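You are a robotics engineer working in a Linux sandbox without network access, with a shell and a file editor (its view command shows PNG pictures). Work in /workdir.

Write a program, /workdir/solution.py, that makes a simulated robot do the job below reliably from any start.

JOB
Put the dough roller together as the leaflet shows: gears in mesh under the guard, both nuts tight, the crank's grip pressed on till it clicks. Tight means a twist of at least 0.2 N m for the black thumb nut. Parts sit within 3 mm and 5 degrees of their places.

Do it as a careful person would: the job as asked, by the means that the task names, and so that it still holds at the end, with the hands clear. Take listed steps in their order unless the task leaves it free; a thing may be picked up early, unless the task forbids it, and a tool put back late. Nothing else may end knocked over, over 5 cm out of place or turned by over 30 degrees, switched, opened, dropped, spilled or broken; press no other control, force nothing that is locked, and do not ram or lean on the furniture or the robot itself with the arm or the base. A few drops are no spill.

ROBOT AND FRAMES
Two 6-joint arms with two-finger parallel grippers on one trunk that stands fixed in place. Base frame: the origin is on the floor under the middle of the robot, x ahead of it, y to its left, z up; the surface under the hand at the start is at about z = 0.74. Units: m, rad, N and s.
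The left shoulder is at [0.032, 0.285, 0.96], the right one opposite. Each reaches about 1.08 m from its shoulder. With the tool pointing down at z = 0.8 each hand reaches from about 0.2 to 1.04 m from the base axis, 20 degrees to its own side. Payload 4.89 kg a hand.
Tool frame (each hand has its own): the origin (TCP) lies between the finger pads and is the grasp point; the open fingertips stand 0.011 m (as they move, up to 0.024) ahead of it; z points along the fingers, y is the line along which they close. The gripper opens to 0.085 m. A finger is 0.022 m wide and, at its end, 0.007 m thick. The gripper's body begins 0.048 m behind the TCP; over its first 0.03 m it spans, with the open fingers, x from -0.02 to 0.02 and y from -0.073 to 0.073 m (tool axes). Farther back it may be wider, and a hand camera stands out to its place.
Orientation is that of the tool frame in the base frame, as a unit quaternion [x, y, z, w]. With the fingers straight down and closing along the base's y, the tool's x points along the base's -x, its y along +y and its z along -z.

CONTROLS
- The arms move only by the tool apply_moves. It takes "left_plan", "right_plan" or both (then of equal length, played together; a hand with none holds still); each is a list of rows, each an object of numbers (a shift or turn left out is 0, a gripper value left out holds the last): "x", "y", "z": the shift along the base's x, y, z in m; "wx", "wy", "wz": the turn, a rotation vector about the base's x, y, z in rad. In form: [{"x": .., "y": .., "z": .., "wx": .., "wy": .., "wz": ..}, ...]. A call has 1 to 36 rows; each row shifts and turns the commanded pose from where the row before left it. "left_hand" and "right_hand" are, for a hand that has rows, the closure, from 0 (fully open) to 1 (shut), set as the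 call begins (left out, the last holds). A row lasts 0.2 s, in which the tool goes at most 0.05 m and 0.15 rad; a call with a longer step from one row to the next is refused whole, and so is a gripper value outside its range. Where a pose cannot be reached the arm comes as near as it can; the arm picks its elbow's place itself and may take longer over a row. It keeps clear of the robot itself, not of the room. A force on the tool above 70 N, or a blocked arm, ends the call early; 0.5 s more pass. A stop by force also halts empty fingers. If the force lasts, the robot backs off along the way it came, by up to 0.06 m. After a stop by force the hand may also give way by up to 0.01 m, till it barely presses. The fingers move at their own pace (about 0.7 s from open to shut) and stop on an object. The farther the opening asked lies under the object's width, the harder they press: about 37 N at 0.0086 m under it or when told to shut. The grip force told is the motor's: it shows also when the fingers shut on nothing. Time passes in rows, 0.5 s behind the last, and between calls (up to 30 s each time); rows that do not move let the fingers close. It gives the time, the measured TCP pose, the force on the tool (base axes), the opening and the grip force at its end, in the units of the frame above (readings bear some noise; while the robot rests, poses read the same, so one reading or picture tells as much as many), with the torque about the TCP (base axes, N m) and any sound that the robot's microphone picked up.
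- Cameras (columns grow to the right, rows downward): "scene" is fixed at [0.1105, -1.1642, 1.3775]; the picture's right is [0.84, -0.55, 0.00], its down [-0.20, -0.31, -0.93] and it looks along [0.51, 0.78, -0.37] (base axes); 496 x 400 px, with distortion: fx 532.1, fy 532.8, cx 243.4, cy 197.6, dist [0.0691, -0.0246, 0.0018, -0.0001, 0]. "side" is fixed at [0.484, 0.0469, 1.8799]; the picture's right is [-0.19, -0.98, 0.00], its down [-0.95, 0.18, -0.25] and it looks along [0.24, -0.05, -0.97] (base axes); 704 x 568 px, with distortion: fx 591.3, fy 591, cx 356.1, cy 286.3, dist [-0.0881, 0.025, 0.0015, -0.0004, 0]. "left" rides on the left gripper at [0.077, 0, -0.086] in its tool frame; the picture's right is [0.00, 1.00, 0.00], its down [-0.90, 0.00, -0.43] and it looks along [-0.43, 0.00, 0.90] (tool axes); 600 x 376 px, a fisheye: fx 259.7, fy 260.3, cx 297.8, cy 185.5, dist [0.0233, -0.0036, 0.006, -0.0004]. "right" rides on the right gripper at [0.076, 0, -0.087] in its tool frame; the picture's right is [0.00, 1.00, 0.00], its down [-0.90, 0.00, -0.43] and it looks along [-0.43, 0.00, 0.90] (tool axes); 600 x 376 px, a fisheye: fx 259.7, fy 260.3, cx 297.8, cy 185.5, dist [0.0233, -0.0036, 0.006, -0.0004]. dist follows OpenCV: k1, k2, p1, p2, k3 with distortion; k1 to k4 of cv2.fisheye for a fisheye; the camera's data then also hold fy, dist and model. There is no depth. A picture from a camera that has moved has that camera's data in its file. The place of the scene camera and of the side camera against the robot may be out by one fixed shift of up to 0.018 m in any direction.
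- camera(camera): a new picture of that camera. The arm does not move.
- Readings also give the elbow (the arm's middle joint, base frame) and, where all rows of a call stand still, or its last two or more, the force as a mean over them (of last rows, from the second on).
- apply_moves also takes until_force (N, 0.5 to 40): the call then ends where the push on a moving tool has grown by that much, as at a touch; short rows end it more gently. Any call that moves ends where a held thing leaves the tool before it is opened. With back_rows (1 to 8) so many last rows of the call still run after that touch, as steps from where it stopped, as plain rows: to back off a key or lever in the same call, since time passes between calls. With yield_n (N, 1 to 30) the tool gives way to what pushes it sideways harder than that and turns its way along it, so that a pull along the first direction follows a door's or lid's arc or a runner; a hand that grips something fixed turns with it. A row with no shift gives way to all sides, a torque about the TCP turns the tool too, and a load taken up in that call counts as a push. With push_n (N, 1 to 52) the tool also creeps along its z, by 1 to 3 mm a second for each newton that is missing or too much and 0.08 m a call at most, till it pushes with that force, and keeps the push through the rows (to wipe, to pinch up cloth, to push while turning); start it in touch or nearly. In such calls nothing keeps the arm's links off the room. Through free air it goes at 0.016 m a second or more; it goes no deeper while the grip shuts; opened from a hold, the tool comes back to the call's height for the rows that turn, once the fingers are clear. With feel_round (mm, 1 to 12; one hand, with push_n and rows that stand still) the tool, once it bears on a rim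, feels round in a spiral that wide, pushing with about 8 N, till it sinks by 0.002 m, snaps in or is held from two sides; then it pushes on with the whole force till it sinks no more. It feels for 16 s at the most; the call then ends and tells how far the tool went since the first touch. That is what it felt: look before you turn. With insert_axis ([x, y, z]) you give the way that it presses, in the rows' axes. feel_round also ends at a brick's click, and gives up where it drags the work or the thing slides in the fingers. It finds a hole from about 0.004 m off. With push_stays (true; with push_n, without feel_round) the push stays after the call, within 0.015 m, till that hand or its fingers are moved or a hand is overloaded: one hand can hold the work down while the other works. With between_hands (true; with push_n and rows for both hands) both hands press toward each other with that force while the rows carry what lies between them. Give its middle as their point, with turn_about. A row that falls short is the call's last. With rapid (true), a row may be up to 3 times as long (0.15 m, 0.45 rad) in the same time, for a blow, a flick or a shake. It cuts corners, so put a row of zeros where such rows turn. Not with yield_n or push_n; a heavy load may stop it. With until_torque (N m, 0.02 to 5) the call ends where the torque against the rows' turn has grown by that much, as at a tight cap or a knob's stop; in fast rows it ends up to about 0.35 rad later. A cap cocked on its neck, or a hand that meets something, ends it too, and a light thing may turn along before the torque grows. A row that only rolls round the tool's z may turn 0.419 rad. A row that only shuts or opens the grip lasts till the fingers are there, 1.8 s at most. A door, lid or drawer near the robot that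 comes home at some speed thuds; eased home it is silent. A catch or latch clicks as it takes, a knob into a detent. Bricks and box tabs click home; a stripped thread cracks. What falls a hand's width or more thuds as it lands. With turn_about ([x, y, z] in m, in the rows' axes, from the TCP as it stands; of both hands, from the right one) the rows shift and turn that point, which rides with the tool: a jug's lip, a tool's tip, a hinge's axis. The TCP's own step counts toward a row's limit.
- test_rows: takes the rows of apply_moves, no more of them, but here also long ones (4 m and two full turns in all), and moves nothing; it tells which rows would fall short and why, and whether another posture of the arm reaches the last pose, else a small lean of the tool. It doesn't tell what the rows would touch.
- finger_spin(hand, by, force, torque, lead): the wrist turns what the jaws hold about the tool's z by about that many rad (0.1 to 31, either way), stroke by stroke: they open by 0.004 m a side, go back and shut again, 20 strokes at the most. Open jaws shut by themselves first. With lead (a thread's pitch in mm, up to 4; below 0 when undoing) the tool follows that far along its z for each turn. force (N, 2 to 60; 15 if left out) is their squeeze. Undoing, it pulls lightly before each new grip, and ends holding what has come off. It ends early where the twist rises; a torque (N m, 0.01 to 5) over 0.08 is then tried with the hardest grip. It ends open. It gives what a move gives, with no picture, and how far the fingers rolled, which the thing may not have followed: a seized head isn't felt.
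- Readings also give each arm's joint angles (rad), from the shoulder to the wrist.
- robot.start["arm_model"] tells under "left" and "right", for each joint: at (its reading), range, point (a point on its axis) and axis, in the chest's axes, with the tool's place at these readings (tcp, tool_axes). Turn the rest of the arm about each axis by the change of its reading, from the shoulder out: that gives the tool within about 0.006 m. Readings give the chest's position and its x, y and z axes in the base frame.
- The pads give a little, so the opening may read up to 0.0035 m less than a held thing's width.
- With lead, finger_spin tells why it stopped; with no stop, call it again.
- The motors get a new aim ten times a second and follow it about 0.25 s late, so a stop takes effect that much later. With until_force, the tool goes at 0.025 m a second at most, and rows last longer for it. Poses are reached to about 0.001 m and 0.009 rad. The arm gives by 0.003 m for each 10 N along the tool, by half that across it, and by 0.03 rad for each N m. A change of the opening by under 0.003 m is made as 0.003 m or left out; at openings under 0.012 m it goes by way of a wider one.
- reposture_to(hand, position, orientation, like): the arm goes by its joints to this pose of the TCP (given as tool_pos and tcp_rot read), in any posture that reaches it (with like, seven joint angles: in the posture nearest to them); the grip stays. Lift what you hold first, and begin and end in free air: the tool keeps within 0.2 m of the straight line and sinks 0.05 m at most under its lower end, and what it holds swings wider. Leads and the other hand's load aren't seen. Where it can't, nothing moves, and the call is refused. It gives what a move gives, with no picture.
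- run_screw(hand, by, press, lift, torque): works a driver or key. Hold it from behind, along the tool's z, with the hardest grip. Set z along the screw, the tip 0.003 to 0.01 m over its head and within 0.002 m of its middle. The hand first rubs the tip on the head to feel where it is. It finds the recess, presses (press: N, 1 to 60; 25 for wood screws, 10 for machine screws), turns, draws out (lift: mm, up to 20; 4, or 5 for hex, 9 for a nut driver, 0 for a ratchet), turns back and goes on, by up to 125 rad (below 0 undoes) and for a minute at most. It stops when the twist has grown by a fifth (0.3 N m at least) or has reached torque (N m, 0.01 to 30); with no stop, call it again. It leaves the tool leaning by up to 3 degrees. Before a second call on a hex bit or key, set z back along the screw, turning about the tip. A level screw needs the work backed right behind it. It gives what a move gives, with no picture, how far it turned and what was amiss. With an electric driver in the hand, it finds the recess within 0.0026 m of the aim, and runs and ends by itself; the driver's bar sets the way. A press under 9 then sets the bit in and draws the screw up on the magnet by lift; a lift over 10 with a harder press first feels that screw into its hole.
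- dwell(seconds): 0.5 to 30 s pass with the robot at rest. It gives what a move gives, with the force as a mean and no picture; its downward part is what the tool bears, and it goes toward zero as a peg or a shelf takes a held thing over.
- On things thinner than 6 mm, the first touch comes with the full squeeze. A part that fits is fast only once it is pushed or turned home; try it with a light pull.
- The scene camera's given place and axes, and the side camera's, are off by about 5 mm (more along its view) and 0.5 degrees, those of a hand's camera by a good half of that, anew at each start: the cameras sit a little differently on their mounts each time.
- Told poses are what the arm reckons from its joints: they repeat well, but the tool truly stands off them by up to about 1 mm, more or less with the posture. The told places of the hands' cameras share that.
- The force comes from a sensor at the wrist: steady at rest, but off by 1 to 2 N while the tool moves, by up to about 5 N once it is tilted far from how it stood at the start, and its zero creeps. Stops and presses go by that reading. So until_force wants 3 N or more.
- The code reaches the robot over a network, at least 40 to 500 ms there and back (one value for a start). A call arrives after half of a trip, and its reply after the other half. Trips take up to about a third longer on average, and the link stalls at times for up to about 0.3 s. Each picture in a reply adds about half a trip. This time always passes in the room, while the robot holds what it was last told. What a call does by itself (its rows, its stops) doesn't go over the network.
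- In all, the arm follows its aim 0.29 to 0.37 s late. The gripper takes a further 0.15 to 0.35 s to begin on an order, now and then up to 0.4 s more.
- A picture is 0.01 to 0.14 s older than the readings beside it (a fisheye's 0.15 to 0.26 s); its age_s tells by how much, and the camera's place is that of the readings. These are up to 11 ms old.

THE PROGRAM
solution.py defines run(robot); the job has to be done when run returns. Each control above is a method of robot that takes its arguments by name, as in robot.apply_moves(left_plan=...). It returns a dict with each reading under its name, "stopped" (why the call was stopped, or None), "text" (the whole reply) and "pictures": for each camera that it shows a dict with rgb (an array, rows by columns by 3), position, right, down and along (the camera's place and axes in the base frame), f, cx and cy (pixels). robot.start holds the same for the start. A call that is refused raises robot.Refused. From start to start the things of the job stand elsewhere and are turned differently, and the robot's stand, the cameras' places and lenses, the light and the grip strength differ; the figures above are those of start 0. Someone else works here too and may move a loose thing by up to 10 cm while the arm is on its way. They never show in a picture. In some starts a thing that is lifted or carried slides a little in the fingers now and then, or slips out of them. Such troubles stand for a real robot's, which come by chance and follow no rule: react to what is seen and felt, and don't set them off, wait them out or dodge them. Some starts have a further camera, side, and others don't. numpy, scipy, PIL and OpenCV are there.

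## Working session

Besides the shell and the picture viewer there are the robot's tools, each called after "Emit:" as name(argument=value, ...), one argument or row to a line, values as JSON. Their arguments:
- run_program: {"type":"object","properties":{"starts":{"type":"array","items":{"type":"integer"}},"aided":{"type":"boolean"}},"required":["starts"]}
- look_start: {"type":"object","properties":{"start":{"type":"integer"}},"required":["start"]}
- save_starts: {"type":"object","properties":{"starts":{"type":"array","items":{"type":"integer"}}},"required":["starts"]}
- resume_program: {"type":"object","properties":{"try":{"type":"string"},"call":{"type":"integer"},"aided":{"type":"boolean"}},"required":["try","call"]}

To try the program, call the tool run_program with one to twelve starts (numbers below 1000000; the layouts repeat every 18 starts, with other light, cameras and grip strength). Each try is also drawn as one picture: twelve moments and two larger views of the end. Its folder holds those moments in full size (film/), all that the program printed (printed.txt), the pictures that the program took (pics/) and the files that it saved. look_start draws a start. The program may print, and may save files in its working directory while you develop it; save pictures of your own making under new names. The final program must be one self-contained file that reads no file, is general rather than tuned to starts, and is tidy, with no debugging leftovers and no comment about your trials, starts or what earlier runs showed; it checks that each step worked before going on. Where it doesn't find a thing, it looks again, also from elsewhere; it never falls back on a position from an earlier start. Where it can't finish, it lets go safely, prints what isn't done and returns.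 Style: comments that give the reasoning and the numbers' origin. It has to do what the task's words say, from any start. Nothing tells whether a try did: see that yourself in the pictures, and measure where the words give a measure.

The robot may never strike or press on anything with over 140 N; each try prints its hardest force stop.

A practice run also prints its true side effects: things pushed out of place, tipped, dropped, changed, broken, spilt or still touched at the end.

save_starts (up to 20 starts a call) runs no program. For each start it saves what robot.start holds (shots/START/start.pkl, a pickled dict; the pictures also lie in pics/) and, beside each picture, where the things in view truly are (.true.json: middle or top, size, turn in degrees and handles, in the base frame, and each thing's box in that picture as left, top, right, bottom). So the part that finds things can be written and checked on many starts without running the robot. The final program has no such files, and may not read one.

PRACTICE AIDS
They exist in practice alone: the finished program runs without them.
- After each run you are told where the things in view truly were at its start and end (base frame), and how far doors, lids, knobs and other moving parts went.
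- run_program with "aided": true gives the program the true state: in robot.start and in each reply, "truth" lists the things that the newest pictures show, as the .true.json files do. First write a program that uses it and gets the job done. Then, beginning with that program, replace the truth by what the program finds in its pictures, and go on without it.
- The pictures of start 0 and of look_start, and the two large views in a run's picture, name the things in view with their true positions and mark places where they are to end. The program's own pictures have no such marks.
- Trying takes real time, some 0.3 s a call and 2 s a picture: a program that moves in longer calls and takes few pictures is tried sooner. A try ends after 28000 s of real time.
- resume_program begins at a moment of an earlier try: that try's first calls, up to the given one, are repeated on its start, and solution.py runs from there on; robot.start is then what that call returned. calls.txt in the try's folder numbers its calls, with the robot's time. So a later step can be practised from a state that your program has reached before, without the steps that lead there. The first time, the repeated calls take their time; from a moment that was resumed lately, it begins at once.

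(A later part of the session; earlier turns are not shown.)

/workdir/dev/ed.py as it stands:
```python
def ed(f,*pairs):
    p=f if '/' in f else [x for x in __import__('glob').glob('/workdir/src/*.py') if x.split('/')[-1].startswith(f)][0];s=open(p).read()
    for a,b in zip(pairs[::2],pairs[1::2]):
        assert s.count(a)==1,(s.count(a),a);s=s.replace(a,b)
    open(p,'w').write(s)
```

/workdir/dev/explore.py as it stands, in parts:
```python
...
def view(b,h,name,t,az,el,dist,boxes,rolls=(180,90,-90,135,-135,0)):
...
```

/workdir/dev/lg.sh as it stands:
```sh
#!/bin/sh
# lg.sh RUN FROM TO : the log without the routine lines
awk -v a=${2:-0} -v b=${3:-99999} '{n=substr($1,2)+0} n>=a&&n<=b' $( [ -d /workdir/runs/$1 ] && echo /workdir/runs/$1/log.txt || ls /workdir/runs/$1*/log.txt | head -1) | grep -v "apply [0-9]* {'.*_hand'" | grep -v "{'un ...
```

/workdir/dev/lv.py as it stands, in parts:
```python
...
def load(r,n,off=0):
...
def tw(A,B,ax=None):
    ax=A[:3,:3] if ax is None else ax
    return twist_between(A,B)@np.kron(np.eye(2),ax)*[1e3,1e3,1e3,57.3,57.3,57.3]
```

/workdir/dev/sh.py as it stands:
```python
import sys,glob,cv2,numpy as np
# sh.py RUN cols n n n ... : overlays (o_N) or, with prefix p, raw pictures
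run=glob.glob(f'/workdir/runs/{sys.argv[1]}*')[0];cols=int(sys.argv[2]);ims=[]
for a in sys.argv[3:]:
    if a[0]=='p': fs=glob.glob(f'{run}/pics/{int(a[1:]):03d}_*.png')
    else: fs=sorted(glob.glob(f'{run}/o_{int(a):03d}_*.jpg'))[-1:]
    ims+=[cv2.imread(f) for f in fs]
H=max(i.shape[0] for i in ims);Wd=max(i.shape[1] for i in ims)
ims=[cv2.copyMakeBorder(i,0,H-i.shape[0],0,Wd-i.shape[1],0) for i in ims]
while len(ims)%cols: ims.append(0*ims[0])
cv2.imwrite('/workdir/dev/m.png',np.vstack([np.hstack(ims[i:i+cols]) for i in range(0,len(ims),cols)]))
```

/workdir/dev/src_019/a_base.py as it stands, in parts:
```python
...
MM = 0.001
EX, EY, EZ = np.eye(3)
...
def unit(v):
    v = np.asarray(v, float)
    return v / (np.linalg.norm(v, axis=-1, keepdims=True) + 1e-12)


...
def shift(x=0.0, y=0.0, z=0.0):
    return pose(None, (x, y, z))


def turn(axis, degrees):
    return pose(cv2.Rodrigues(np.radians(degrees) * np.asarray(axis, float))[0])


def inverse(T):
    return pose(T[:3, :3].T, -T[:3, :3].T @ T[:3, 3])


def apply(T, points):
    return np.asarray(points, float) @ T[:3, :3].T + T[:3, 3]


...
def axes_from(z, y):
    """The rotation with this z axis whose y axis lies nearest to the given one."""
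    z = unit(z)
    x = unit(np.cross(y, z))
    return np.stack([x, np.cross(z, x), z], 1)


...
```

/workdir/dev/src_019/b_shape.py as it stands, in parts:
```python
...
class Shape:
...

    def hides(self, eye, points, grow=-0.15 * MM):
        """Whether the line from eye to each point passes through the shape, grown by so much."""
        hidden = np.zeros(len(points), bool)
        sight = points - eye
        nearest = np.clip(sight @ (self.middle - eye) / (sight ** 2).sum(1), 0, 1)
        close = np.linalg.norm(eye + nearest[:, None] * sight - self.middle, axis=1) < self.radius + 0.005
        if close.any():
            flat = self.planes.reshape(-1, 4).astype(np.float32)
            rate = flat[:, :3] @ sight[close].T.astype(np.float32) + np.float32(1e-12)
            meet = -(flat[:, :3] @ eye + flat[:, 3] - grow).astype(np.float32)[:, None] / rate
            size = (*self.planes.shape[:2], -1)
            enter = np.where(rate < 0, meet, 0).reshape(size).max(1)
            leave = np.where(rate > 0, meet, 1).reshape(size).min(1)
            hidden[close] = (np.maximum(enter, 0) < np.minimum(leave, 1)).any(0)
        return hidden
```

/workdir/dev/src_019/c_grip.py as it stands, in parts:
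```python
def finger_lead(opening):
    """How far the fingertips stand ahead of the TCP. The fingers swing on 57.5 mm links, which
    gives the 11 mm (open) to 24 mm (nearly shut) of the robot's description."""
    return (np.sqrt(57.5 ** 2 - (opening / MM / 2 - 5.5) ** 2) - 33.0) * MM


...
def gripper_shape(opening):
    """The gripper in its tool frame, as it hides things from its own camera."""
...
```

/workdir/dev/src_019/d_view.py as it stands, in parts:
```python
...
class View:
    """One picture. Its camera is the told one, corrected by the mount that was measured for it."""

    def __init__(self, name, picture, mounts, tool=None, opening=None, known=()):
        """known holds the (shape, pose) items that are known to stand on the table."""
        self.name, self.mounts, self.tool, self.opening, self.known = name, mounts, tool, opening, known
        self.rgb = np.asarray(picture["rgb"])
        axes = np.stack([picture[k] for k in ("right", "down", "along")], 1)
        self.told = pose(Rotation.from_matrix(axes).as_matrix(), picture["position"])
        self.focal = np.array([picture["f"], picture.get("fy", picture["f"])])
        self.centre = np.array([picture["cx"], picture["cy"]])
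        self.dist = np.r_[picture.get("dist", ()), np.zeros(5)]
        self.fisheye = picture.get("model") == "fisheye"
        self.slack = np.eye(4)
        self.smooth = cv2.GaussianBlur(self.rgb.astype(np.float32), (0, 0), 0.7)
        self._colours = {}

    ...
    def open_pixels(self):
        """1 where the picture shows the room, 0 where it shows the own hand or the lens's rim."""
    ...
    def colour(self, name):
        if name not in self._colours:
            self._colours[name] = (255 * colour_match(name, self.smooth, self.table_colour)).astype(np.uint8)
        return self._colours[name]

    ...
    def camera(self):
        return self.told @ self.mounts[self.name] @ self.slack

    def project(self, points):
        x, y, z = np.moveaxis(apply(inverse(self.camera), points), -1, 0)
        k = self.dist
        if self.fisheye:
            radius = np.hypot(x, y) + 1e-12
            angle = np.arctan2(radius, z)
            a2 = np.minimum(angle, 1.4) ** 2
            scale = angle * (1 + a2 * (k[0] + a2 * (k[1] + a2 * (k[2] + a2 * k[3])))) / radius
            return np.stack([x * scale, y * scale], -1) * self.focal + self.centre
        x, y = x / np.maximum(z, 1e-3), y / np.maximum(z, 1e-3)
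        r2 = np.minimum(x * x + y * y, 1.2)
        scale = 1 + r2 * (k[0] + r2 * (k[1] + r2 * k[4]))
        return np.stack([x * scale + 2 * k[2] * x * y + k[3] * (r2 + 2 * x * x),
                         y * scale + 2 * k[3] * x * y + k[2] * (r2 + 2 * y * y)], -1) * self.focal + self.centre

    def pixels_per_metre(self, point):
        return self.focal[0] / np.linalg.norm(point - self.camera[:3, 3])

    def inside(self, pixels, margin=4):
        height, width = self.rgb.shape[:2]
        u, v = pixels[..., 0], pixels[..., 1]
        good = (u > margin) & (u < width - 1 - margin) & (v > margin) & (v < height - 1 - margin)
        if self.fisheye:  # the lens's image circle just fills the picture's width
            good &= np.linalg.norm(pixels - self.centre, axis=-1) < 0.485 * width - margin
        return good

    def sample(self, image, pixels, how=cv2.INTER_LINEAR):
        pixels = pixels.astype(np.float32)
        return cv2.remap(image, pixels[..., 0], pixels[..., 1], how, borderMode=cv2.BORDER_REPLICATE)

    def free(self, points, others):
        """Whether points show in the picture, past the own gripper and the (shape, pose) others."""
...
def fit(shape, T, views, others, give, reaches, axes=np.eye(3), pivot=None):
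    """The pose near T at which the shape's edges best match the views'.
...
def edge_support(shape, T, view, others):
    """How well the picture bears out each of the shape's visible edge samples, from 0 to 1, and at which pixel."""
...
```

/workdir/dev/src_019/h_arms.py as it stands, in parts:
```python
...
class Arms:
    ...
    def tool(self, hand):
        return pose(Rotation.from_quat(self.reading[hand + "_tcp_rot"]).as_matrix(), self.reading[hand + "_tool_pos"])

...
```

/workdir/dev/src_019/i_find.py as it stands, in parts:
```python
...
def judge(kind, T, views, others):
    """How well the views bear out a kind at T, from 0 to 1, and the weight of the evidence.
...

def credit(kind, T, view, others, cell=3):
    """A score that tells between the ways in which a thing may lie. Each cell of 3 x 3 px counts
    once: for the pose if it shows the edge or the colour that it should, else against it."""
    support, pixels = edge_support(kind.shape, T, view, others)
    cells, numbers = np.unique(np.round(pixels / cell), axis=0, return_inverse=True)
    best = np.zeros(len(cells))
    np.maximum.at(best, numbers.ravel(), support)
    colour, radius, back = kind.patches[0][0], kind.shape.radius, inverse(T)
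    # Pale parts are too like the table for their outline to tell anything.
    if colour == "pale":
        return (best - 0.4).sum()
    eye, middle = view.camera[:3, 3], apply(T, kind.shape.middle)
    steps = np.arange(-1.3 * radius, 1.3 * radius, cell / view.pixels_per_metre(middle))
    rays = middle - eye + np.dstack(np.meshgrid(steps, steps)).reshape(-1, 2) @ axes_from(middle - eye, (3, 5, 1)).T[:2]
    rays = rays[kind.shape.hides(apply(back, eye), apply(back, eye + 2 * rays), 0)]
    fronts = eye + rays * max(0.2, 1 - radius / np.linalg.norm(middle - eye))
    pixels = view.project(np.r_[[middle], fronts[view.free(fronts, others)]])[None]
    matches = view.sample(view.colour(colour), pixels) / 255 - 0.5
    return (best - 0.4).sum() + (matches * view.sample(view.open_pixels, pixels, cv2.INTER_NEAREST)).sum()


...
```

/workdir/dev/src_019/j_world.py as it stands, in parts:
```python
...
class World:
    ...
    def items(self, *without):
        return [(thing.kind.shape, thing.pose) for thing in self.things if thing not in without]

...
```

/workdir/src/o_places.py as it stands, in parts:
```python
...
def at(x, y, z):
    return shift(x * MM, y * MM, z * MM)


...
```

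```bash
cd /workdir; cp -r src dev/src_020; cd dev; python3 - <<'EOF'
from ed import ed
ed('b_', '''    def hides(self, eye, points, grow=-0.15 * MM):
        """Whether the line from eye to each point passes through the shape, grown by so much."""
        hidden = np.zeros(len(points), bool)
''','''    def hides(self, eye, points, grow=-0.15 * MM):
        """Whether the line from eye to each point passes through the shape, grown by so much."""
        return self.entry(eye, points, grow) < 1

    def entry(self, eye, points, grow):
        """How much of each such line lies before the shape, from 0 to 1."""
        shares = np.ones(len(points))
''','''            hidden[close] = (np.maximum(enter, 0) < np.minimum(leave, 1)).any(0)
        return hidden
''','''            shares[close] = np.where(np.maximum(enter, 0) < leave, enter, 1).min(0).clip(0, 1)
        return shares
''')
ed('d_','''        self.focal = np.array([picture["f"], picture.get("fy", picture["f"])])
        self.centre = np.array([picture["cx"], picture["cy"]])
        self.dist = np.r_[picture.get("dist", ()), np.zeros(5)]
        self.fisheye = picture.get("model") == "fisheye"
''','''        self.focal = np.array([picture["f"], picture["fy"]])
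        self.centre, self.dist = np.array([picture["cx"], picture["cy"]]), picture["dist"]
''','''    def project(self, points):
        x, y, z = np.moveaxis(apply(inverse(self.camera), points), -1, 0)
        k = self.dist
        if self.fisheye:
            radius = np.hypot(x, y) + 1e-12
            angle = np.arctan2(radius, z)
            a2 = np.minimum(angle, 1.4) ** 2
            scale = angle * (1 + a2 * (k[0] + a2 * (k[1] + a2 * (k[2] + a2 * k[3])))) / radius
            return np.stack([x * scale, y * scale], -1) * self.focal + self.centre
        x, y = x / np.maximum(z, 1e-3), y / np.maximum(z, 1e-3)
        r2 = np.minimum(x * x + y * y, 1.2)
        scale = 1 + r2 * (k[0] + r2 * (k[1] + r2 * k[4]))
        return np.stack([x * scale + 2 * k[2] * x * y + k[3] * (r2 + 2 * x * x),
                         y * scale + 2 * k[3] * x * y + k[2] * (r2 + 2 * y * y)], -1) * self.focal + self.centre
''','''    def _bent(self, angle):
        """OpenCV's fisheye model: how many focal lengths from the centre a ray at that angle shows."""
        k, a2 = self.dist, np.minimum(angle, 1.4) ** 2
        return angle * (1 + a2 * (k[0] + a2 * (k[1] + a2 * (k[2] + a2 * k[3]))))

    def project(self, points):
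        x, y, z = np.moveaxis(apply(inverse(self.camera), points), -1, 0)
        radius = np.hypot(x, y) + 1e-12
        scale = self._bent(np.arctan2(radius, z)) / radius
        return np.stack([x * scale, y * scale], -1) * self.focal + self.centre

    @functools.cached_property
    def cells(self):
        """One pixel of each open cell, as (row, column), and its ray in the camera's axes."""
        pixels = self.CELL * np.argwhere(self.open_pixels[::self.CELL, ::self.CELL])
        flat, angles = (pixels[:, ::-1] - self.centre) / self.focal, np.linspace(0, 1.4, 100)
        angle = np.interp(np.linalg.norm(flat, axis=1), self._bent(angles), angles)
        return pixels, np.c_[unit(flat) * np.sin(angle)[:, None], np.cos(angle)]
''','''        good = (u > margin) & (u < width - 1 - margin) & (v > margin) & (v < height - 1 - margin)
        if self.fisheye:  # the lens's image circle just fills the picture's width
            good &= np.linalg.norm(pixels - self.centre, axis=-1) < 0.485 * width - margin
        return good
''','''        # The lens's image circle just fills the picture's width.
        return ((u > margin) & (u < width - 1 - margin) & (v > margin) & (v < height - 1 - margin)
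                & (np.linalg.norm(pixels - self.centre, axis=-1) < 0.485 * width - margin))
''','''    """One picture. Its camera is the told one, corrected by the mount that was measured for it."""

''','''    """A hand's picture. Its camera is the told one, corrected by the mount that was measured for it."""

    # Pixels closer together than this hardly tell more than one, as the lens blurs them.
    CELL = 3

''')
ed('i_','''def credit(kind, T, view, others, cell=3):
    """A score that tells between the ways in which a thing may lie. Each cell of 3 x 3 px counts
    once: for the pose if it shows the edge or the colour that it should, else against it."""
    support, pixels = edge_support(kind.shape, T, view, others)
    cells, numbers = np.unique(np.round(pixels / cell), axis=0, return_inverse=True)
''','''def credit(kind, T, view, others):
    """A score that tells between the ways in which a thing may lie. Each cell of the picture counts
    once: for the pose if it shows the edge or the colour that it should, else against it."""
    support, pixels = edge_support(kind.shape, T, view, others)
    cells, numbers = np.unique(np.round(pixels / view.CELL), axis=0, return_inverse=True)
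''','''    colour, radius, back = kind.patches[0][0], kind.shape.radius, inverse(T)
''','''    colour, camera = kind.patches[0][0], inverse(T) @ view.camera
''','''    eye, middle = view.camera[:3, 3], apply(T, kind.shape.middle)
    steps = np.arange(-1.3 * radius, 1.3 * radius, cell / view.pixels_per_metre(middle))
    rays = middle - eye + np.dstack(np.meshgrid(steps, steps)).reshape(-1, 2) @ axes_from(middle - eye, (3, 5, 1)).T[:2]
    rays = rays[kind.shape.hides(apply(back, eye), apply(back, eye + 2 * rays), 0)]
    fronts = eye + rays * max(0.2, 1 - radius / np.linalg.norm(middle - eye))
    pixels = view.project(np.r_[[middle], fronts[view.free(fronts, others)]])[None]
    matches = view.sample(view.colour(colour), pixels) / 255 - 0.5
    return (best - 0.4).sum() + (matches * view.sample(view.open_pixels, pixels, cv2.INTER_NEAREST)).sum()
''','''    pixels, rays = view.cells
    depths = kind.shape.entry(camera[:3, 3], apply(camera, rays), 0)
    shown = depths < 1
    shown[shown] = view.free(apply(view.camera, rays[shown] * (depths[shown, None] - MM)), others)
    return (best - 0.4).sum() + (view.colour(colour)[tuple(pixels[shown].T)] / 255 - 0.5).sum()
''')
EOF
cat > t3.py <<'EOF'
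exec(open('/workdir/dev/lv.py').read())
import re
def held(run,n):
    v,W=load(run,n); thing,in_hand=v.load; kind=thing.kind; tool=v.tool
    others=W.items(thing)+[(gripper_shape(v.opening),tool)]
    pads=shift(z=finger_lead(v.opening)-0.01);views=[v]
    def fitted(start,give,reaches):
        T=fit(kind.shape,tool@start,views,others,give,reaches,tool[:3,:3],(inverse(in_hand)@pads)[:3,3])
        return sum(credit(kind,T,view,others) for view in views),T
    score,T=fitted(in_hand,(2,0.5,0.7,1,2,1),(3,2,1,0.7))
    rivals=[fitted(pads@at(x,0,z)@turn(EY,swing)@inverse(pads)@in_hand,(3,0.5,3,1,6,1),(4,3,2,1,0.7)) for x,z,swing in itertools.product((-6,0,6),(0,5,10),(-10,0,10))]
    best,slid=max(rivals,key=lambda r:r[0]); m=shift(*kind.shape.middle)
    return kind.name,score,best,tw(T@m,slid@m,tool[:3,:3]),judge(kind,T,views,others)[0]/kind.clarity,judge(kind,slid,views,others)[0]/kind.clarity
out=[]
for d in sorted(glob.glob('/workdir/runs/'+sys.argv[1]+'_*')):
    run=d.split('/')[-1]; first=True
    for l in open(d+'/log.txt'):
        if ' grab ' in l: first=True
        m=re.match(r'\[(\d+)\] +HELD 1',l)
        if m and first:
            first=False
            r=held(run,int(m[1])); out.append((run,int(m[1]))+r)
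pickle.dump(out,open(f'/workdir/dev/held_{sys.argv[1]}.pkl','wb'))
EOF
(time python3 t3.py 019) 2>&1 | tail -4 & (time python3 t3.py 020) 2>&1 | tail -4; wait
python3 - <<'EOF'
import pickle,numpy as np
np.set_printoptions(precision=1,suppress=True)
o=pickle.load(open('held_019.pkl','rb'))+pickle.load(open('held_020.pkl','rb'))
for k in sorted({x[2] for x in o}):
    v=[x for x in o if x[2]==k]; print(k,len(v),'median score',np.median([x[3] for x in v]).round())
    for x in sorted(v,key=lambda x:x[3]-x[4])[:6]: print('   ',x[0][4:],x[1],round(x[3]),round(x[4]),x[5],round(x[6],2),round(x[7],2))
EOF
```

```text
real	2m51.443s
user	2m47.759s
sys	0m0.625s

real	3m13.185s
user	3m29.751s
sys	0m0.823s
bronze block 30 median score 159.0
    start29 163 56 155 [ 0.1  0.  12.1  0.1 -0.7 -0.2] 0.65 1.27
    start34 261 127 177 [ 0.1  0.1  2.3  0.3 -5.1 -0.1] 0.83 1.13
    start32 306 51 96 [-1.  -0.1  3.5 -0.1 -4.3 -0.1] 0.74 1.24
    start34 138 127 166 [-1.4  0.   4.2  0.2 -1.9 -0.3] 0.89 1.16
    start32 111 95 129 [-0.6 -0.   2.2 -0.  -2.8  0.1] 0.84 1.05
    start28 144 178 187 [-0.3  0.   0.1 -0.1  0.5 -0. ] 1.3 1.36
crank 14 median score 26.0
    start21 487 0 22 [ 1.6  1.8 -1.4 -1.2  1.8 -2.4] 0.46 0.8
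    start26 504 1 8 [ 2.3  1.  -3.3 -0.8  1.6 -1. ] 0.73 0.84
    start23 520 46 50 [ 0.6  0.   0.8  0.  -1.8 -0. ] 0.6 0.6
    start22 535 24 26 [ 1.3 -0.1 -1.6 -0.   0.3 -0.1] 0.75 0.79
    start24 479 49 52 [ 0.2  0.  -0.5  0.  -0.3 -0. ] 0.89 0.9
    start34 547 60 61 [ 0.3  0.  -0.6 -0.  -0.7 -0. ] 0.97 0.98
crank grip 14 median score 153.0
    start33 478 134 137 [-3.5  0.1  4.7 -0.  -4.2 -0.1] 0.84 0.83
    start34 578 234 236 [-0.4 -0.  -0.2 -0.   2.6  0. ] 1.15 0.99
    start21 521 193 195 [-0.8  0.   1.1 -0.  -1.2  0.1] 1.17 1.17
    start32 722 147 149 [-0.6  0.   0.8  0.  -0.3  0.1] 0.86 0.86
    start18 552 111 112 [-2.   0.   2.9 -0.  -4.   0.1] 0.83 0.83
    start27 582 251 252 [-0.2 -0.   0.4 -0.  -0.1  0. ] 1.09 1.09
dough table 28 median score 127.0
    start30 464 40 186 [-0.6 -0.1  6.2 -0.1 -1.1 -0. ] 0.84 1.34
    start22 430 173 187 [-0.4  0.1  1.  -0.2  0.1 -0. ] 1.14 1.18
    start33 393 119 125 [-0.2  0.2  0.3 -0.1 -0.1 -0.1] 1.16 1.19
    start18 481 121 125 [ 0.3 -0.2 -0.3  0.1 -0.3  0.4] 1.15 1.15
    start32 632 96 99 [-0.1  0.1  0.2 -0.1  0.1 -0.2] 0.9 0.91
    start34 513 135 138 [ 0.1 -0.  -0.1  0.1  0.   0.1] 1.24 1.26
drive roller 14 median score 65.0
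    start23 115 4 47 [-0.2  0.5  4.1  0.2 -2.   0.3] 0.74 1.04
    start33 87 59 62 [ 0.  -0.  -0.2 -0.  -0.   0. ] 1.21 1.23
    start34 86 72 74 [ 0.   0.  -0.3 -0.1 -0.1  0. ] 1.25 1.27
    start24 119 52 55 [-0.   0.  -0.4 -0.  -0.1  0. ] 1.03 1.05
    start29 86 73 75 [-0.   0.  -0.1  0.   0.   0. ] 1.22 1.22
    start18 139 77 78 [-0.  -0.   0.1  0.   0.  -0. ] 1.12 1.12
guard 16 median score 717.0
    start29 274 468 548 [-0.5  0.1  7.5  0.1  1.5 -0.1] 0.81 1.12
    start21 284 428 500 [ 0.3  0.  15.6 -0.1 -3.7 -0.2] 1.25 0.74
    start30 309 1271 1278 [-0.1 -0.   0.3 -0.1 -0.1  0. ] 0.85 0.85
    start28 283 748 752 [ 0.1  0.  -0.2  0.  -0.  -0.2] 1.15 1.17
    start26 277 700 704 [ 0.  -0.  -0.1  0.  -0.  -0. ] 1.18 1.18
    start32 496 627 630 [-0.3  0.   0.3  0.   0.2  0. ] 1.04 1.08
keeper 30 median score 113.0
    start35 248 72 83 [-0.2  0.  -0.3 -0.1  1.4  0.1] 0.92 1.13
    start32 472 115 125 [-1.7  0.   2.1  0.1 -1.  -0. ] 0.93 1.0
    start32 446 108 117 [ 2.8 -0.1 -2.7  0.1  4.2 -0.2] 1.13 1.07
    start29 248 115 123 [-1.7  0.1  2.   0.2 -1.   0.1] 1.05 1.12
    start28 257 131 138 [-0.3  0.   0.  -0.  -1.2 -0. ] 1.0 1.01
    start35 289 107 112 [ 0.6  0.  -0.3 -0.   1.1 -0. ] 1.14 1.12
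thumb nut 33 median score 112.0
    start26 379 81 90 [-5.  -0.1  5.6  0.1 -5.2  0. ] 0.89 0.89
    start35 400 98 107 [-4.9  0.   4.7 -0.  -8.7 -0. ] 0.85 0.93
    start21 382 76 82 [ 0.9  0.  -1.5  0.   2.1 -0. ] 0.99 1.07
    start32 575 95 101 [-0.4 -0.1  0.7  0.1  2.2 -0. ] 0.86 0.96
    start27 358 104 106 [-1.5 -0.   2.2  0.   0.8 -0. ] 0.91 0.89
    start21 401 125 128 [ 0.4  0.  -0.4  0.1  1.7 -0. ] 1.19 1.2
top plate 17 median score 49.0
    start35 344 47 49 [-0.  -0.  -0.1 -0.1 -0.   0. ] 0.77 0.77
    start29 311 76 77 [ 0.  -0.   0.1 -0.  -0.  -0. ] 1.12 1.12
    start26 303 49 50 [-0.   0.  -0.2 -0.  -0.1  0. ] 0.8 0.81
    start29 341 39 40 [ 0.  -0.   0.2  0.   0.1 -0. ] 0.85 0.85
    start21 310 27 28 [ 0. -0.  0.  0.  0. -0.] 0.76 0.76
    start23 373 36 36 [ 0.1 -0.   0.2 -0.1  0.2  0. ] 0.64 0.64
top roller 14 median score 57.0
    start26 180 44 49 [ 0.6  0.1 -0.1 -0.  -1.1 -0.1] 1.15 1.18
    start30 197 59 62 [-0.1 -0.  -1.  -0.1 -0.5  0. ] 1.27 1.3
    start33 169 49 51 [-0.  -0.  -0.4  0.1 -0.1 -0. ] 1.18 1.2
    start27 189 38 40 [-0.5  0.   0.8  0.2  1.7  0.1] 1.2 1.24
    start24 204 56 58 [ 0.  -0.  -0.3 -0.  -0.1  0. ] 1.07 1.08
    start35 196 58 60 [ 0.  -0.  -0.1 -0.1  0.  -0. ] 1.17 1.19
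```

```bash
cd /workdir; dev/lg.sh 020_start29 536 640 200 | grep -v settle; dev/lg.sh 020_start30 455 500 220
```

```text
[537] . apply 29 {'uf': 8.0} t=1395.5 F[-0.1 3.3 -1.5] M[-0.34 -0.09 -0.15] w55.9 stopped in row 26 (right hand): FORCE
[537] enter [0.9 0. 0. 0. ] 3.0
[539] frame q1.15 [-0.08 0. 0.07] [0. 0. 0.01]
[539] HELD 1 -2 47 SLID [-0.84 0.25 1.19 -0.97 -6.41 1.06]
[541] side 541 [ -85.98 -168.81 67.87] [ 0.8 0.73 0.7 0.07 -0.04 -0.09]
[541] HELD 2 -32 125 SLID [-0.26 0.01 -0.91 -1.07 -6.88 0.97]
[541] held q1.04 [-0.08 0.02 0.81] [-0.41 -8.02 0.01]
[542] . apply 16 {} t=1405.1 F[-1.7 3.6 -1.3] M[-0.25 -0.18 -0.23] w35.5 stopped in row 10 (right hand): the held thing left the tool; the commanded pose is now the measured one 
[542] SETBACK the top plate has swung round in the fingers < do fill fit_in enter line_up >
[548] measure frame [546, 548] True q1.04 lead30 [0.23 0.39 0.1 ] [ 0.02 -0.07 -0.26]
[548] FIND AGAIN top plate
[558] measure top plate [556, 558] False q0.43 lead0 [0. 0. 0.] [0. 0. 0.]
[563] measure top plate [561, 563] True q1.12 lead0 [ 0.14 -0.11 -1.1 ] [ 1.51 -0.44 0.09]
[563] found [ 216.53 254.07 -154.89] [1.82 0.05 7.31]
[563] STEP do top plate t=1473.5 cpu127
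[563] FIND AGAIN top plate
[573] measure top plate [571, 573] True q1.10 lead0 [ 0.15 0.13 -0.7 ] [-0.07 -0.36 -0.01]
[573] found [ 0.95 -0.1 2.99] [-11.29 2.83 179.57]
[573] SET ASIDE thumb nut
[578] measure thumb nut [575, 578] True q1.23 lead48 [-0.07 0.01 -0. ] [ 0. -0. -0.]
[578] grab left thumb nut lean0 w25.9 play9 [0. 0. 4.7]
[581] measure thumb nut [581] True q1.16 lead52 [-0.11 -0.16 -0.01] [ 0. 0. -0.01]
[585] set_down left [590. -60. 740.]
[587] HELD 1 90 90 [-0.22 0.01 0.33 -0.01 0.3 -0. ]
[587] held q1.00 [-0.66 0.21 0.13] [-0.01 0.48 -0.01]
[589] . apply 22 {'uf': 5.0} t=1548.6 F[0.5 0.2 2.7] M[-0.07 0.02 0.03] w25.6 stopped in row 21 (left hand): FORCE
[596] measure thumb nut [594, 596] True q1.06 lead73 [ 0.8 0.4 -0.01] [0. 0.01 0.11]
[596] FIND AGAIN top plate
[607] measure top plate [604, 607] True q1.06 lead0 [-0.02 0.18 0.26] [0.51 0.16 0.07]
[607] found [ 0.01 -0.07 0.29] [0.19 0.15 0.03]
[607] SETBACK no hand can bring the top plate to its place < do fill make_room >
[611] measure frame [609, 611] True q0.89 lead30 [1.86 0.27 0.01] [-0.01 -0. 0.14]
[611] STEP do top plate t=1612.4 cpu140
[611] FIND AGAIN top plate
[621] measure top plate [619, 621] True q1.08 lead0 [ 0.16 0.28 -1.18] [ 0.25 -0.57 0.18]
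[621] found [ 0.05 0.12 -0.97] [ 22.03 -2.69 -178.53]
[621] SETBACK no hand can bring the top plate to its place < do fill make_room >
[622] END t=1649.1 cpu144 []
[457] measure dough table [457] True q1.08 lead223 [0.53 0.83 0.01] [ 0.08 -0.09 0.13]
[464] frame q0.89 [-0.34 0.55 -0.07] [ 0.02 -0. 0.04]
[464] HELD 1 40 186 SLID [-0.55 -0.12 6.18 -0.05 -1.07 -0.05]
[467] side 467 [-25.21 204.4 240.87] [ 1.48 -0.74 0.27 -0.06 -0.06 -0.12]
[467] HELD 2 12 223 SLID [-0.83 0.27 6.5 -0.46 -1.06 -0.27]
[467] held q1.17 [-0.44 -1.35 9.62] [ 1.18 -1.37 -0.43]
[469] settle 2 [-0.06 -0.23 0.18] [ 0.03 -0.03 0.18]
[470] frame q1.08 [-0.01 0.04 -0.12] [-0. 0.01 0.05]
[470] HELD 1 185 185 [ 0.1 -0.13 -0.27 0.19 -0. 0.08]
[470] held q1.34 [ 0.29 -0.76 -0.19] [ 0.48 -0.06 0.08]
[473] settle 3 [-0.42 0.17 0.31] [ 0.15 -0.06 0.11]
[475] frame q1.14 [ 0.14 -0.51 -0.06] [-0.01 0.01 0.02]
[475] HELD 1 172 174 [ 0.03 -0.01 -0.07 0.05 -0.01 0.01]
[475] held q1.29 [ 0.17 -0.33 -0.16] [0.23 0.04 0.08]
[476] settle 1 [0.12 0.07 0.02] [-0.15 -0.06 -0.13]
[477] . apply 24 {'uf': 8.0} t=1896.6 F[ 0. -1.1 1.1] M[ 0.12 -0.19 -0.02] w3.9 stopped in row 24 (right hand): FORCE
[477] enter [0. 0. 0. 0.] 1.3
[481] frame q1.12 [-0.39 0.33 0.05] [-0.01 -0.03 -0.15]
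[481] fitted dough table q1.38 [ 0.4 -0.09 1.31] [0.05 0.18 0.23] seat [ 0.4 -60.09 15.31]
[481] STEP do crank t=1908.0 cpu119
[481] SETBACK there is no free way for the arm < do fill hexagon_roll look_at go route >
[481] END t=1908.0 cpu124 []
```

```bash
cd /workdir; python3 dev/sh.py 020_start29 3 541 548 558 563 573 578 596 607 621
```

```text
(no output)
```

View /workdir/dev/m.png

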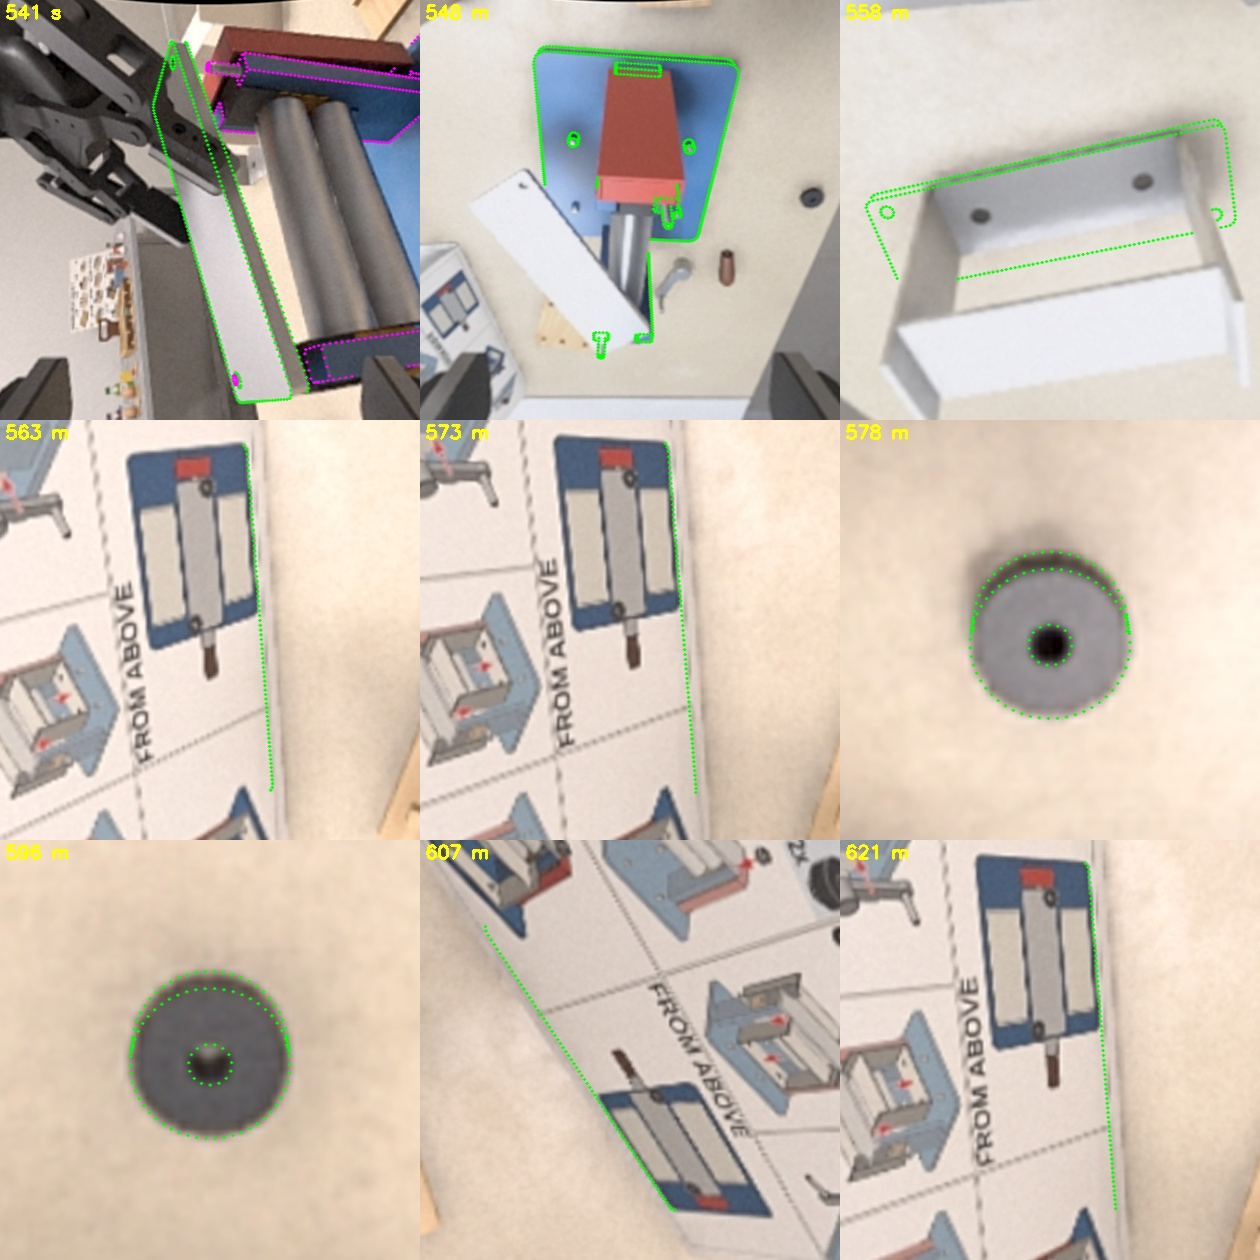

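```bash
cd /workdir; cat src/g_kin.py; cat dev/mock.py; cat dev/dry.py
```

```text
# ---------------------------------------------------------------------------------------------
# The arms' geometry, and what they would hit. These functions take stacks of poses or joints.
# ---------------------------------------------------------------------------------------------

# Link lengths and the right arm's base as robot.start["arm_model"] gives them. The left arm is
# the right one's mirror image. Joints are counted without the dummy third reading.
UPPER_ARM, FOREARM, WRIST_SIDE, WRIST_DROP, HAND_LENGTH = 0.425, 0.392, 0.134, 0.100, 0.242
ARM_BASE = np.array([0.06, -0.42, 0.96])
MIRROR = {"left": np.diag([1.0, -1, 1, 1]), "right": np.eye(4)}
# Inside the true ranges by a margin, and clear of the straight elbow and the straight wrist,
# where small tool moves take large joint moves.
JOINT_LOW = np.array([-1.6, -1.4, 0.2, -1.05, 0.3, -2.98])
JOINT_HIGH = np.array([1.9, 1.8, 2.75, 4.6, np.pi - 0.3, 2.98])
# The hand camera's nominal place: 76 mm to the side, 86 mm back, pitched by 25.5 degrees.
CAMERA_ON_TOOL = shift(0.076, 0, -0.086) @ turn(EY, -25.5) @ turn(EZ, 90)
FULL_OPENING = 0.085
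DOWN = turn(EY, 180)


def dot(a, b):
    return (a * b).sum(-1, keepdims=True)


def arm_plane(heading):
    """The level directions along and across the plane in which the arm folds."""
    return np.cos(heading) * EX + np.sin(heading) * EY, np.cos(heading) * EY - np.sin(heading) * EX


def arm_points(hand, q):
    """The tool's pose, and the shoulder, elbow and wrist points of the links' centre lines."""
    heading, shoulder, fold, wrist_pitch, bend, roll = np.split(np.asarray(q), 6, -1)
    out, side = arm_plane(heading)
    pitch = shoulder + fold - wrist_pitch
    elbow = ARM_BASE + UPPER_ARM * (np.sin(shoulder) * out + np.cos(shoulder) * EZ)
    wrist = elbow + FOREARM * (np.sin(shoulder + fold) * out + np.cos(shoulder + fold) * EZ)
    drop, below = np.cos(pitch) * out - np.sin(pitch) * EZ, -np.sin(pitch) * out - np.cos(pitch) * EZ
    centre = wrist + WRIST_SIDE * side + WRIST_DROP * drop
    z = np.cos(bend) * side + np.sin(bend) * below
    across = np.sin(bend) * side - np.cos(bend) * below
    x, y = np.sin(roll) * across - np.cos(roll) * drop, np.cos(roll) * across + np.sin(roll) * drop
    tool = np.zeros((*heading.shape[:-1], 4, 4))
    tool[..., :3, :], tool[..., 3, 3] = np.stack([x, y, z, centre + HAND_LENGTH * z], -1), 1
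    points = np.stack([ARM_BASE + 0.138 * side, elbow + 0.138 * side, elbow, wrist, wrist - 0.02 * side,
                       wrist + WRIST_SIDE * side - 0.02 * drop, centre], -2)
    return MIRROR[hand] @ tool @ MIRROR[hand], apply(MIRROR[hand], points)


def tool_at(hand, q):
    return arm_points(hand, q)[0]


def joints_for(hand, tool):
    """The joints that put the tool there, elbow up and wrist as at the start; NaN if too far."""
    T = MIRROR[hand] @ tool @ MIRROR[hand]
    x, z = T[..., :3, 0], T[..., :3, 2]
    centre = T[..., :3, 3] - HAND_LENGTH * z - ARM_BASE
    with np.errstate(invalid="ignore"):
        span = np.hypot(centre[..., :1], centre[..., 1:2])
        heading = np.arctan2(centre[..., 1:2], centre[..., :1]) - np.arcsin(WRIST_SIDE / span)
        out, side = arm_plane(heading)
        pitch = np.arctan2(-dot(z, out), -z[..., 2:])
        drop, below = np.cos(pitch) * out - np.sin(pitch) * EZ, -np.sin(pitch) * out - np.cos(pitch) * EZ
        wrist = centre - WRIST_DROP * drop
        r, h = dot(wrist, out), wrist[..., 2:]
        fold = np.arccos((r * r + h * h - UPPER_ARM ** 2 - FOREARM ** 2) / (2 * UPPER_ARM * FOREARM))
    shoulder = np.arctan2(r, h) - np.arctan2(FOREARM * np.sin(fold), UPPER_ARM + FOREARM * np.cos(fold))
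    bend = np.arccos(np.clip(dot(z, side), -1, 1))
    roll = np.arctan2(dot(x, np.sin(bend) * side - np.cos(bend) * below), -dot(x, drop))
    return np.concatenate([heading, shoulder, fold, shoulder + fold - pitch, bend, roll], -1)


def strain(q):
    """0 for a comfortable posture, growing toward the joints' limits, infinite beyond them."""
    room = np.nan_to_num(np.minimum(q - JOINT_LOW, JOINT_HIGH - q), nan=-1.0)
    return np.where(room.min(-1) > 0, (np.maximum(0, 1 - room / 0.4) ** 2).sum(-1), np.inf)


@functools.lru_cache
def hand_spheres(opening):
    """Last wrist link, camera, the box opposite it and the gripper as spheres (x, y, z, radius) in the tool frame."""
    inner, tip = opening / MM / 2, finger_lead(opening) / MM
    rows = [(0, 0, z, 42) for z in range(-115, -250, -30)]
    rows += [(82, 0, -98, 26), (58, 0, -118, 15), (0, 0, -80, 20)]
    rows += [(-44, y, z, 15) for y in (-8, 8) for z in (-100, -118)]
    for s in (1, -1):
        rows += [(x, s * (inner + 3.7), z, 3.7) for x in (-7.3, 0, 7.3)
                 for z in np.linspace(tip - 33.8, tip - 3.7, 5)]
        rows += [(x, s * (inner + y), tip - 0.5, 0.5) for x in (-10.5, 10.5) for y in (0.5, 6.5)]
        rows += [(0, s * (inner + 9), tip - back, 6) for back in (25, 35)]
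        rows += [(x, s * (inner + y), tip - back, 7.5) for x in (-6.5, 6.5) for y, back in ((16, 46), (25.5, 51))]
        rows += [(x, s * (13 + t * (inner - 5.5)), -77.5 + t * (tip + 33), 6.5)
                 for x in (-13, 0, 13) for t in np.linspace(0, 1, 5)]
        rows += [(0, s * (55 + inner / 6), -64 - inner * 0.56, 14), (0, s * 35, -85, 20),
                 (0, s * (40 + inner * 0.6), -55 - inner * 0.2, 13)]
    return np.array(rows, float) * MM


def placed(T, spheres):
    centres = spheres[:, :3] @ np.swapaxes(T[..., :3, :3], -1, -2) + T[..., None, :3, 3]
    return np.concatenate([centres, np.broadcast_to(spheres[:, 3:], (*centres.shape[:-1], 1))], -1)


def link_spheres(points):
    """The arm's links as spheres, a few mm stouter than they look in the pictures."""
    links = [(0, 1, 0.065, 7), (2, 3, 0.05, 9), (4, 5, 0.046, 4), (5, 6, 0.046, 4)]
    centres = np.concatenate([np.linspace(points[..., a, :], points[..., b, :], count, axis=-2)
                              for a, b, _, count in links], -2)
    radii = np.concatenate([np.full((count, 1), radius) for _, _, radius, count in links])
    return np.concatenate([centres, np.broadcast_to(radii, (*centres.shape[:-1], 1))], -1)


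def stout_spheres(hand, q):
    """A whole arm with its open hand, without the fingers' fine detail."""
    tool, points = arm_points(hand, q)
    return np.concatenate([link_spheres(points), placed(tool, STOUT_HAND)], -2)


def sphere_gap(a, b):
    apart = np.linalg.norm(a[..., :, None, :3] - b[..., None, :, :3], axis=-1)
    return (apart - a[..., :, None, 3] - b[..., None, :, 3]).min()


STOUT_HAND = np.r_[[row for row in hand_spheres(0.05) if row[3] > 0.012], [(0, 0, -0.015, 0.04)]]


class Obstacles:
    """The table's plane, the boxes round the solids of (shape, pose) items, and the robot itself."""

    # The robot keeps clear of itself and would stop short of a pose that comes nearer than this.
    ARM_GAP = 0.02
    # Its bench and its trunk, as large as test_rows makes them out to be.
    BODY = Shape([box(-300, 170, -600, 600, 0, 810), box(-250, 150, -90, 90, 810, 1500)], step=500)
    # Clearances are told up to this much.
    RANGE = 0.06

    def __init__(self, items, other_arm=None, room=True):
        """With room false, the items are all that there is."""
        self.floor, self.other_arm = FLOOR if room else -np.inf, other_arm
        frames, halves = [], []
        for shape, T in items + [(self.BODY, np.eye(4))] * room:
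            frames += [T @ shift(*middle) for middle, _ in shape.boxes]
            halves += [half for _, half in shape.boxes]
        frames, self.halves = np.array(frames, np.float32), np.array(halves, np.float32)
        self.axes, self.middles = frames[:, :3, :3], frames[:, :3, 3]
        self.extents = np.einsum("bij,bj->bi", np.abs(self.axes), self.halves)

    def clearance(self, spheres):
        spheres = spheres.reshape(-1, 4).astype(np.float32)
        centres, radii = spheres[:, :3], spheres[:, 3]
        gap = min(self.RANGE, (centres[:, 2] - radii).min() - self.floor)
        low, high = (centres - radii[:, None]).min(0), (centres + radii[:, None]).max(0)
        near = ((self.middles + self.extents > low - gap) & (self.middles - self.extents < high + gap)).all(1)
        if gap > 0 and near.any():
            axes = self.axes[near]
            offsets = centres @ np.concatenate(axes, 1) - np.einsum("bi,bij->bj", self.middles[near], axes).ravel()
            squares = np.maximum(np.abs(offsets) - self.halves[near].ravel(), 0) ** 2
            distances = np.sqrt((squares[:, 0::3] + squares[:, 1::3] + squares[:, 2::3]).min(1))
            gap = min(gap, (distances - radii).min())
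        return gap

    def arm_clearance(self, hand, q):
        """The same for the links, which also have to spare the other arm and their own hand."""
        if not np.isfinite(strain(q)).all():
            return -1.0
        tool, points = arm_points(hand, q)
        links, stout = link_spheres(points), placed(tool, STOUT_HAND)
        gap = min(self.clearance(links), sphere_gap(links[..., :12, :], stout) - self.ARM_GAP)
        if self.other_arm is not None:
            gap = min(gap, sphere_gap(np.concatenate([links, stout], -2), self.other_arm) - self.ARM_GAP)
        return gap
exec(open('/workdir/dev/core.py').read())
import sys; sys.path.insert(0,'/workdir/dev')
from truth import things as truth_things
class Mock:
    class Refused(Exception): pass
    def __init__(s,n):
        s.start=pickle.load(open(f'/workdir/shots/{n}/start.pkl','rb')); s.T={h:tool_of(s.start,h) for h in HANDS}; s.w={h:.085 for h in HANDS}
        s.rows=0; s.calls=0; s.pics=0; s.start['truth']=truth_things(n)
    def reading(s):
        r={'stopped':None,'text':''}
        for h in HANDS:
            r[h+'_tool_pos']=s.T[h][:3,3].copy(); r[h+'_tcp_rot']=Rotation.from_matrix(s.T[h][:3,:3]).as_quat(); r[h+'_grip_width']=s.w[h]; r[h+'_wrist_force']=np.zeros(3); r[h+'_moment']=np.zeros(3)
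            r[h+'_joint angles']=np.insert(joints_for(h,s.T[h]),2,0)
        return r
    def apply_moves(s,**k):
        s.calls+=1
        for h in HANDS:
            if h+'_hand' in k: s.w[h]=.085*(1-k[h+'_hand'])
            for row in k.get(h+'_plan',[]):
                t=np.array([row[a] for a in('x','y','z','wx','wy','wz')])
                assert np.linalg.norm(t[:3])<=.05 and np.linalg.norm(t[3:])<=.15,t
                s.T[h]=twisted(s.T[h],t)
                assert np.isfinite(joints_for(h,s.T[h])).all()
        s.rows+=max(len(k.get(h+'_plan',[])) for h in HANDS)
        return s.reading()
    def camera(s,camera):
        s.pics+=1;p=dict(s.start['pictures'][camera]); C=s.T[camera]@CAMERA_ON_TOOL
        p.update(position=C[:3,3],right=C[:3,0],down=C[:3,1],along=C[:3,2]); return {'pictures':{camera:p}}
src=open('/workdir/dev/plan.py').read();exec(src[:src.index("if __name__")])
import traceback
Eyes.measure=lambda *a,**k:True
Eyes._gone=lambda *a:False
Eyes.locate_frame=lambda *a:None
def lh(s,hand,view,bound_for=None,twice=False):
    if twice or (bound_for is not None and os.environ.get('ALL') and not getattr(s,'was',0) is s.mover.loads[hand][0]):
        s.was=s.mover.loads[hand][0];pts=apply(s.was.pose,s.was.kind.spheres[:,:3]);target=pts.mean(0)
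        try:
            side=s.mover.look_at(pts,0.2,(20,35,50),(OTHER[hand],),[view]*3,[s.was],joints_for(hand,np.array([view.tool,bound_for])))
            a,b=side.camera[:3,3]-target,view.camera[:3,3]-target;LOG[-1]+=f'(s{np.degrees(np.arccos(unit(a)@unit(b))):.0f},{np.linalg.norm(a)*100:.0f})'
        except Setback as e: LOG[-1]+=f'(NOSIDE {str(e)[:12]})'
Eyes.locate_held=lh
import os
Eyes.locate_fitted=lambda *a:1.
Job.screw=lambda s,p,h,*a:(s.arms.slide(h,s.arms.aim[h]@shift(z=-.002)),s.tight_nuts.append(p))
Eyes.crank_roll=lambda *a:0.
_hr=Eyes.hexagon_roll
Eyes.hexagon_roll=lambda s:_hr(s)*0
_pp=Job.pressing_poses
def pp(s):
    r=_pp(s);LOG.append('NOHOLD' if r[2] is None else f'hold{((inverse(s.world.frame.pose)@r[2])[:3,3]*1e3).round()}{np.degrees(np.arccos(-r[2][2,2]*.99999)):.0f}');return r
Job.pressing_poses=pp
_pg=Job.press_grip
def pg(s):
    h=_pg(s);s.arms.sounds.append('snap');LOG.append(f'push:{h[0]}{np.degrees(np.arccos(-s.arms.tool(h)[2,2]*.99999)):.0f}');return h
Job.press_grip=pg
fit_roll=lambda k,T,*a:T
_grab=Handler.grab;LOG=[]
def grab(s,hand,thing,grasp,width,play,alone=True):
    s.arms.robot.stopw=width;_grab(s,hand,thing,grasp,width,play,alone)
    t=s.arms.tool(hand);LOG.append(f'{thing.kind.name.split()[-1][:3]}:{hand[0]}{np.degrees(np.arccos(-t[2,2]*.99999)):.0f}'+'n'*(play<.005))
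Handler.grab=grab
_am=Mock.apply_moves
def am(s,**k):
    for h in HANDS:
        if k.get(h+'_hand')==1: k[h+'_hand']=1-s.stopw/.085
    return _am(s,**k)
Mock.apply_moves=am
_rel=Handler.release
def rel(s,hand,play):
    LOG[-1]+=f'>{np.degrees(np.arccos(-s.arms.tool(hand)[2,2]*.99999)):.0f}'+'n'*(play<.005);_rel(s,hand,play)
Handler.release=rel
Job.prepare=lambda s:None
Job.ATTEMPTS=1
_chk=Job.check
def chk(s,place,views):
    th=place.thing;s.world.move(th,th.kind.nearest_turn(s.world.frame.pose@place.seat,th.pose));_chk(s,place,views)
Job.check=chk
if __name__=='__main__':
  for s in map(int,sys.argv[1:]):
    t0=time.time();r,J=mockjob(s);LOG.clear()
    try: J.work()
    except Setback as e: LOG.append('FAIL '+str(e)+' '+' '.join(f.name for f in traceback.extract_tb(e.__traceback__)[3:]))
    print(s,r.calls,r.pics,f'{r.rows/5:.0f}s cpu{time.time()-t0:.0f}',*LOG)
```

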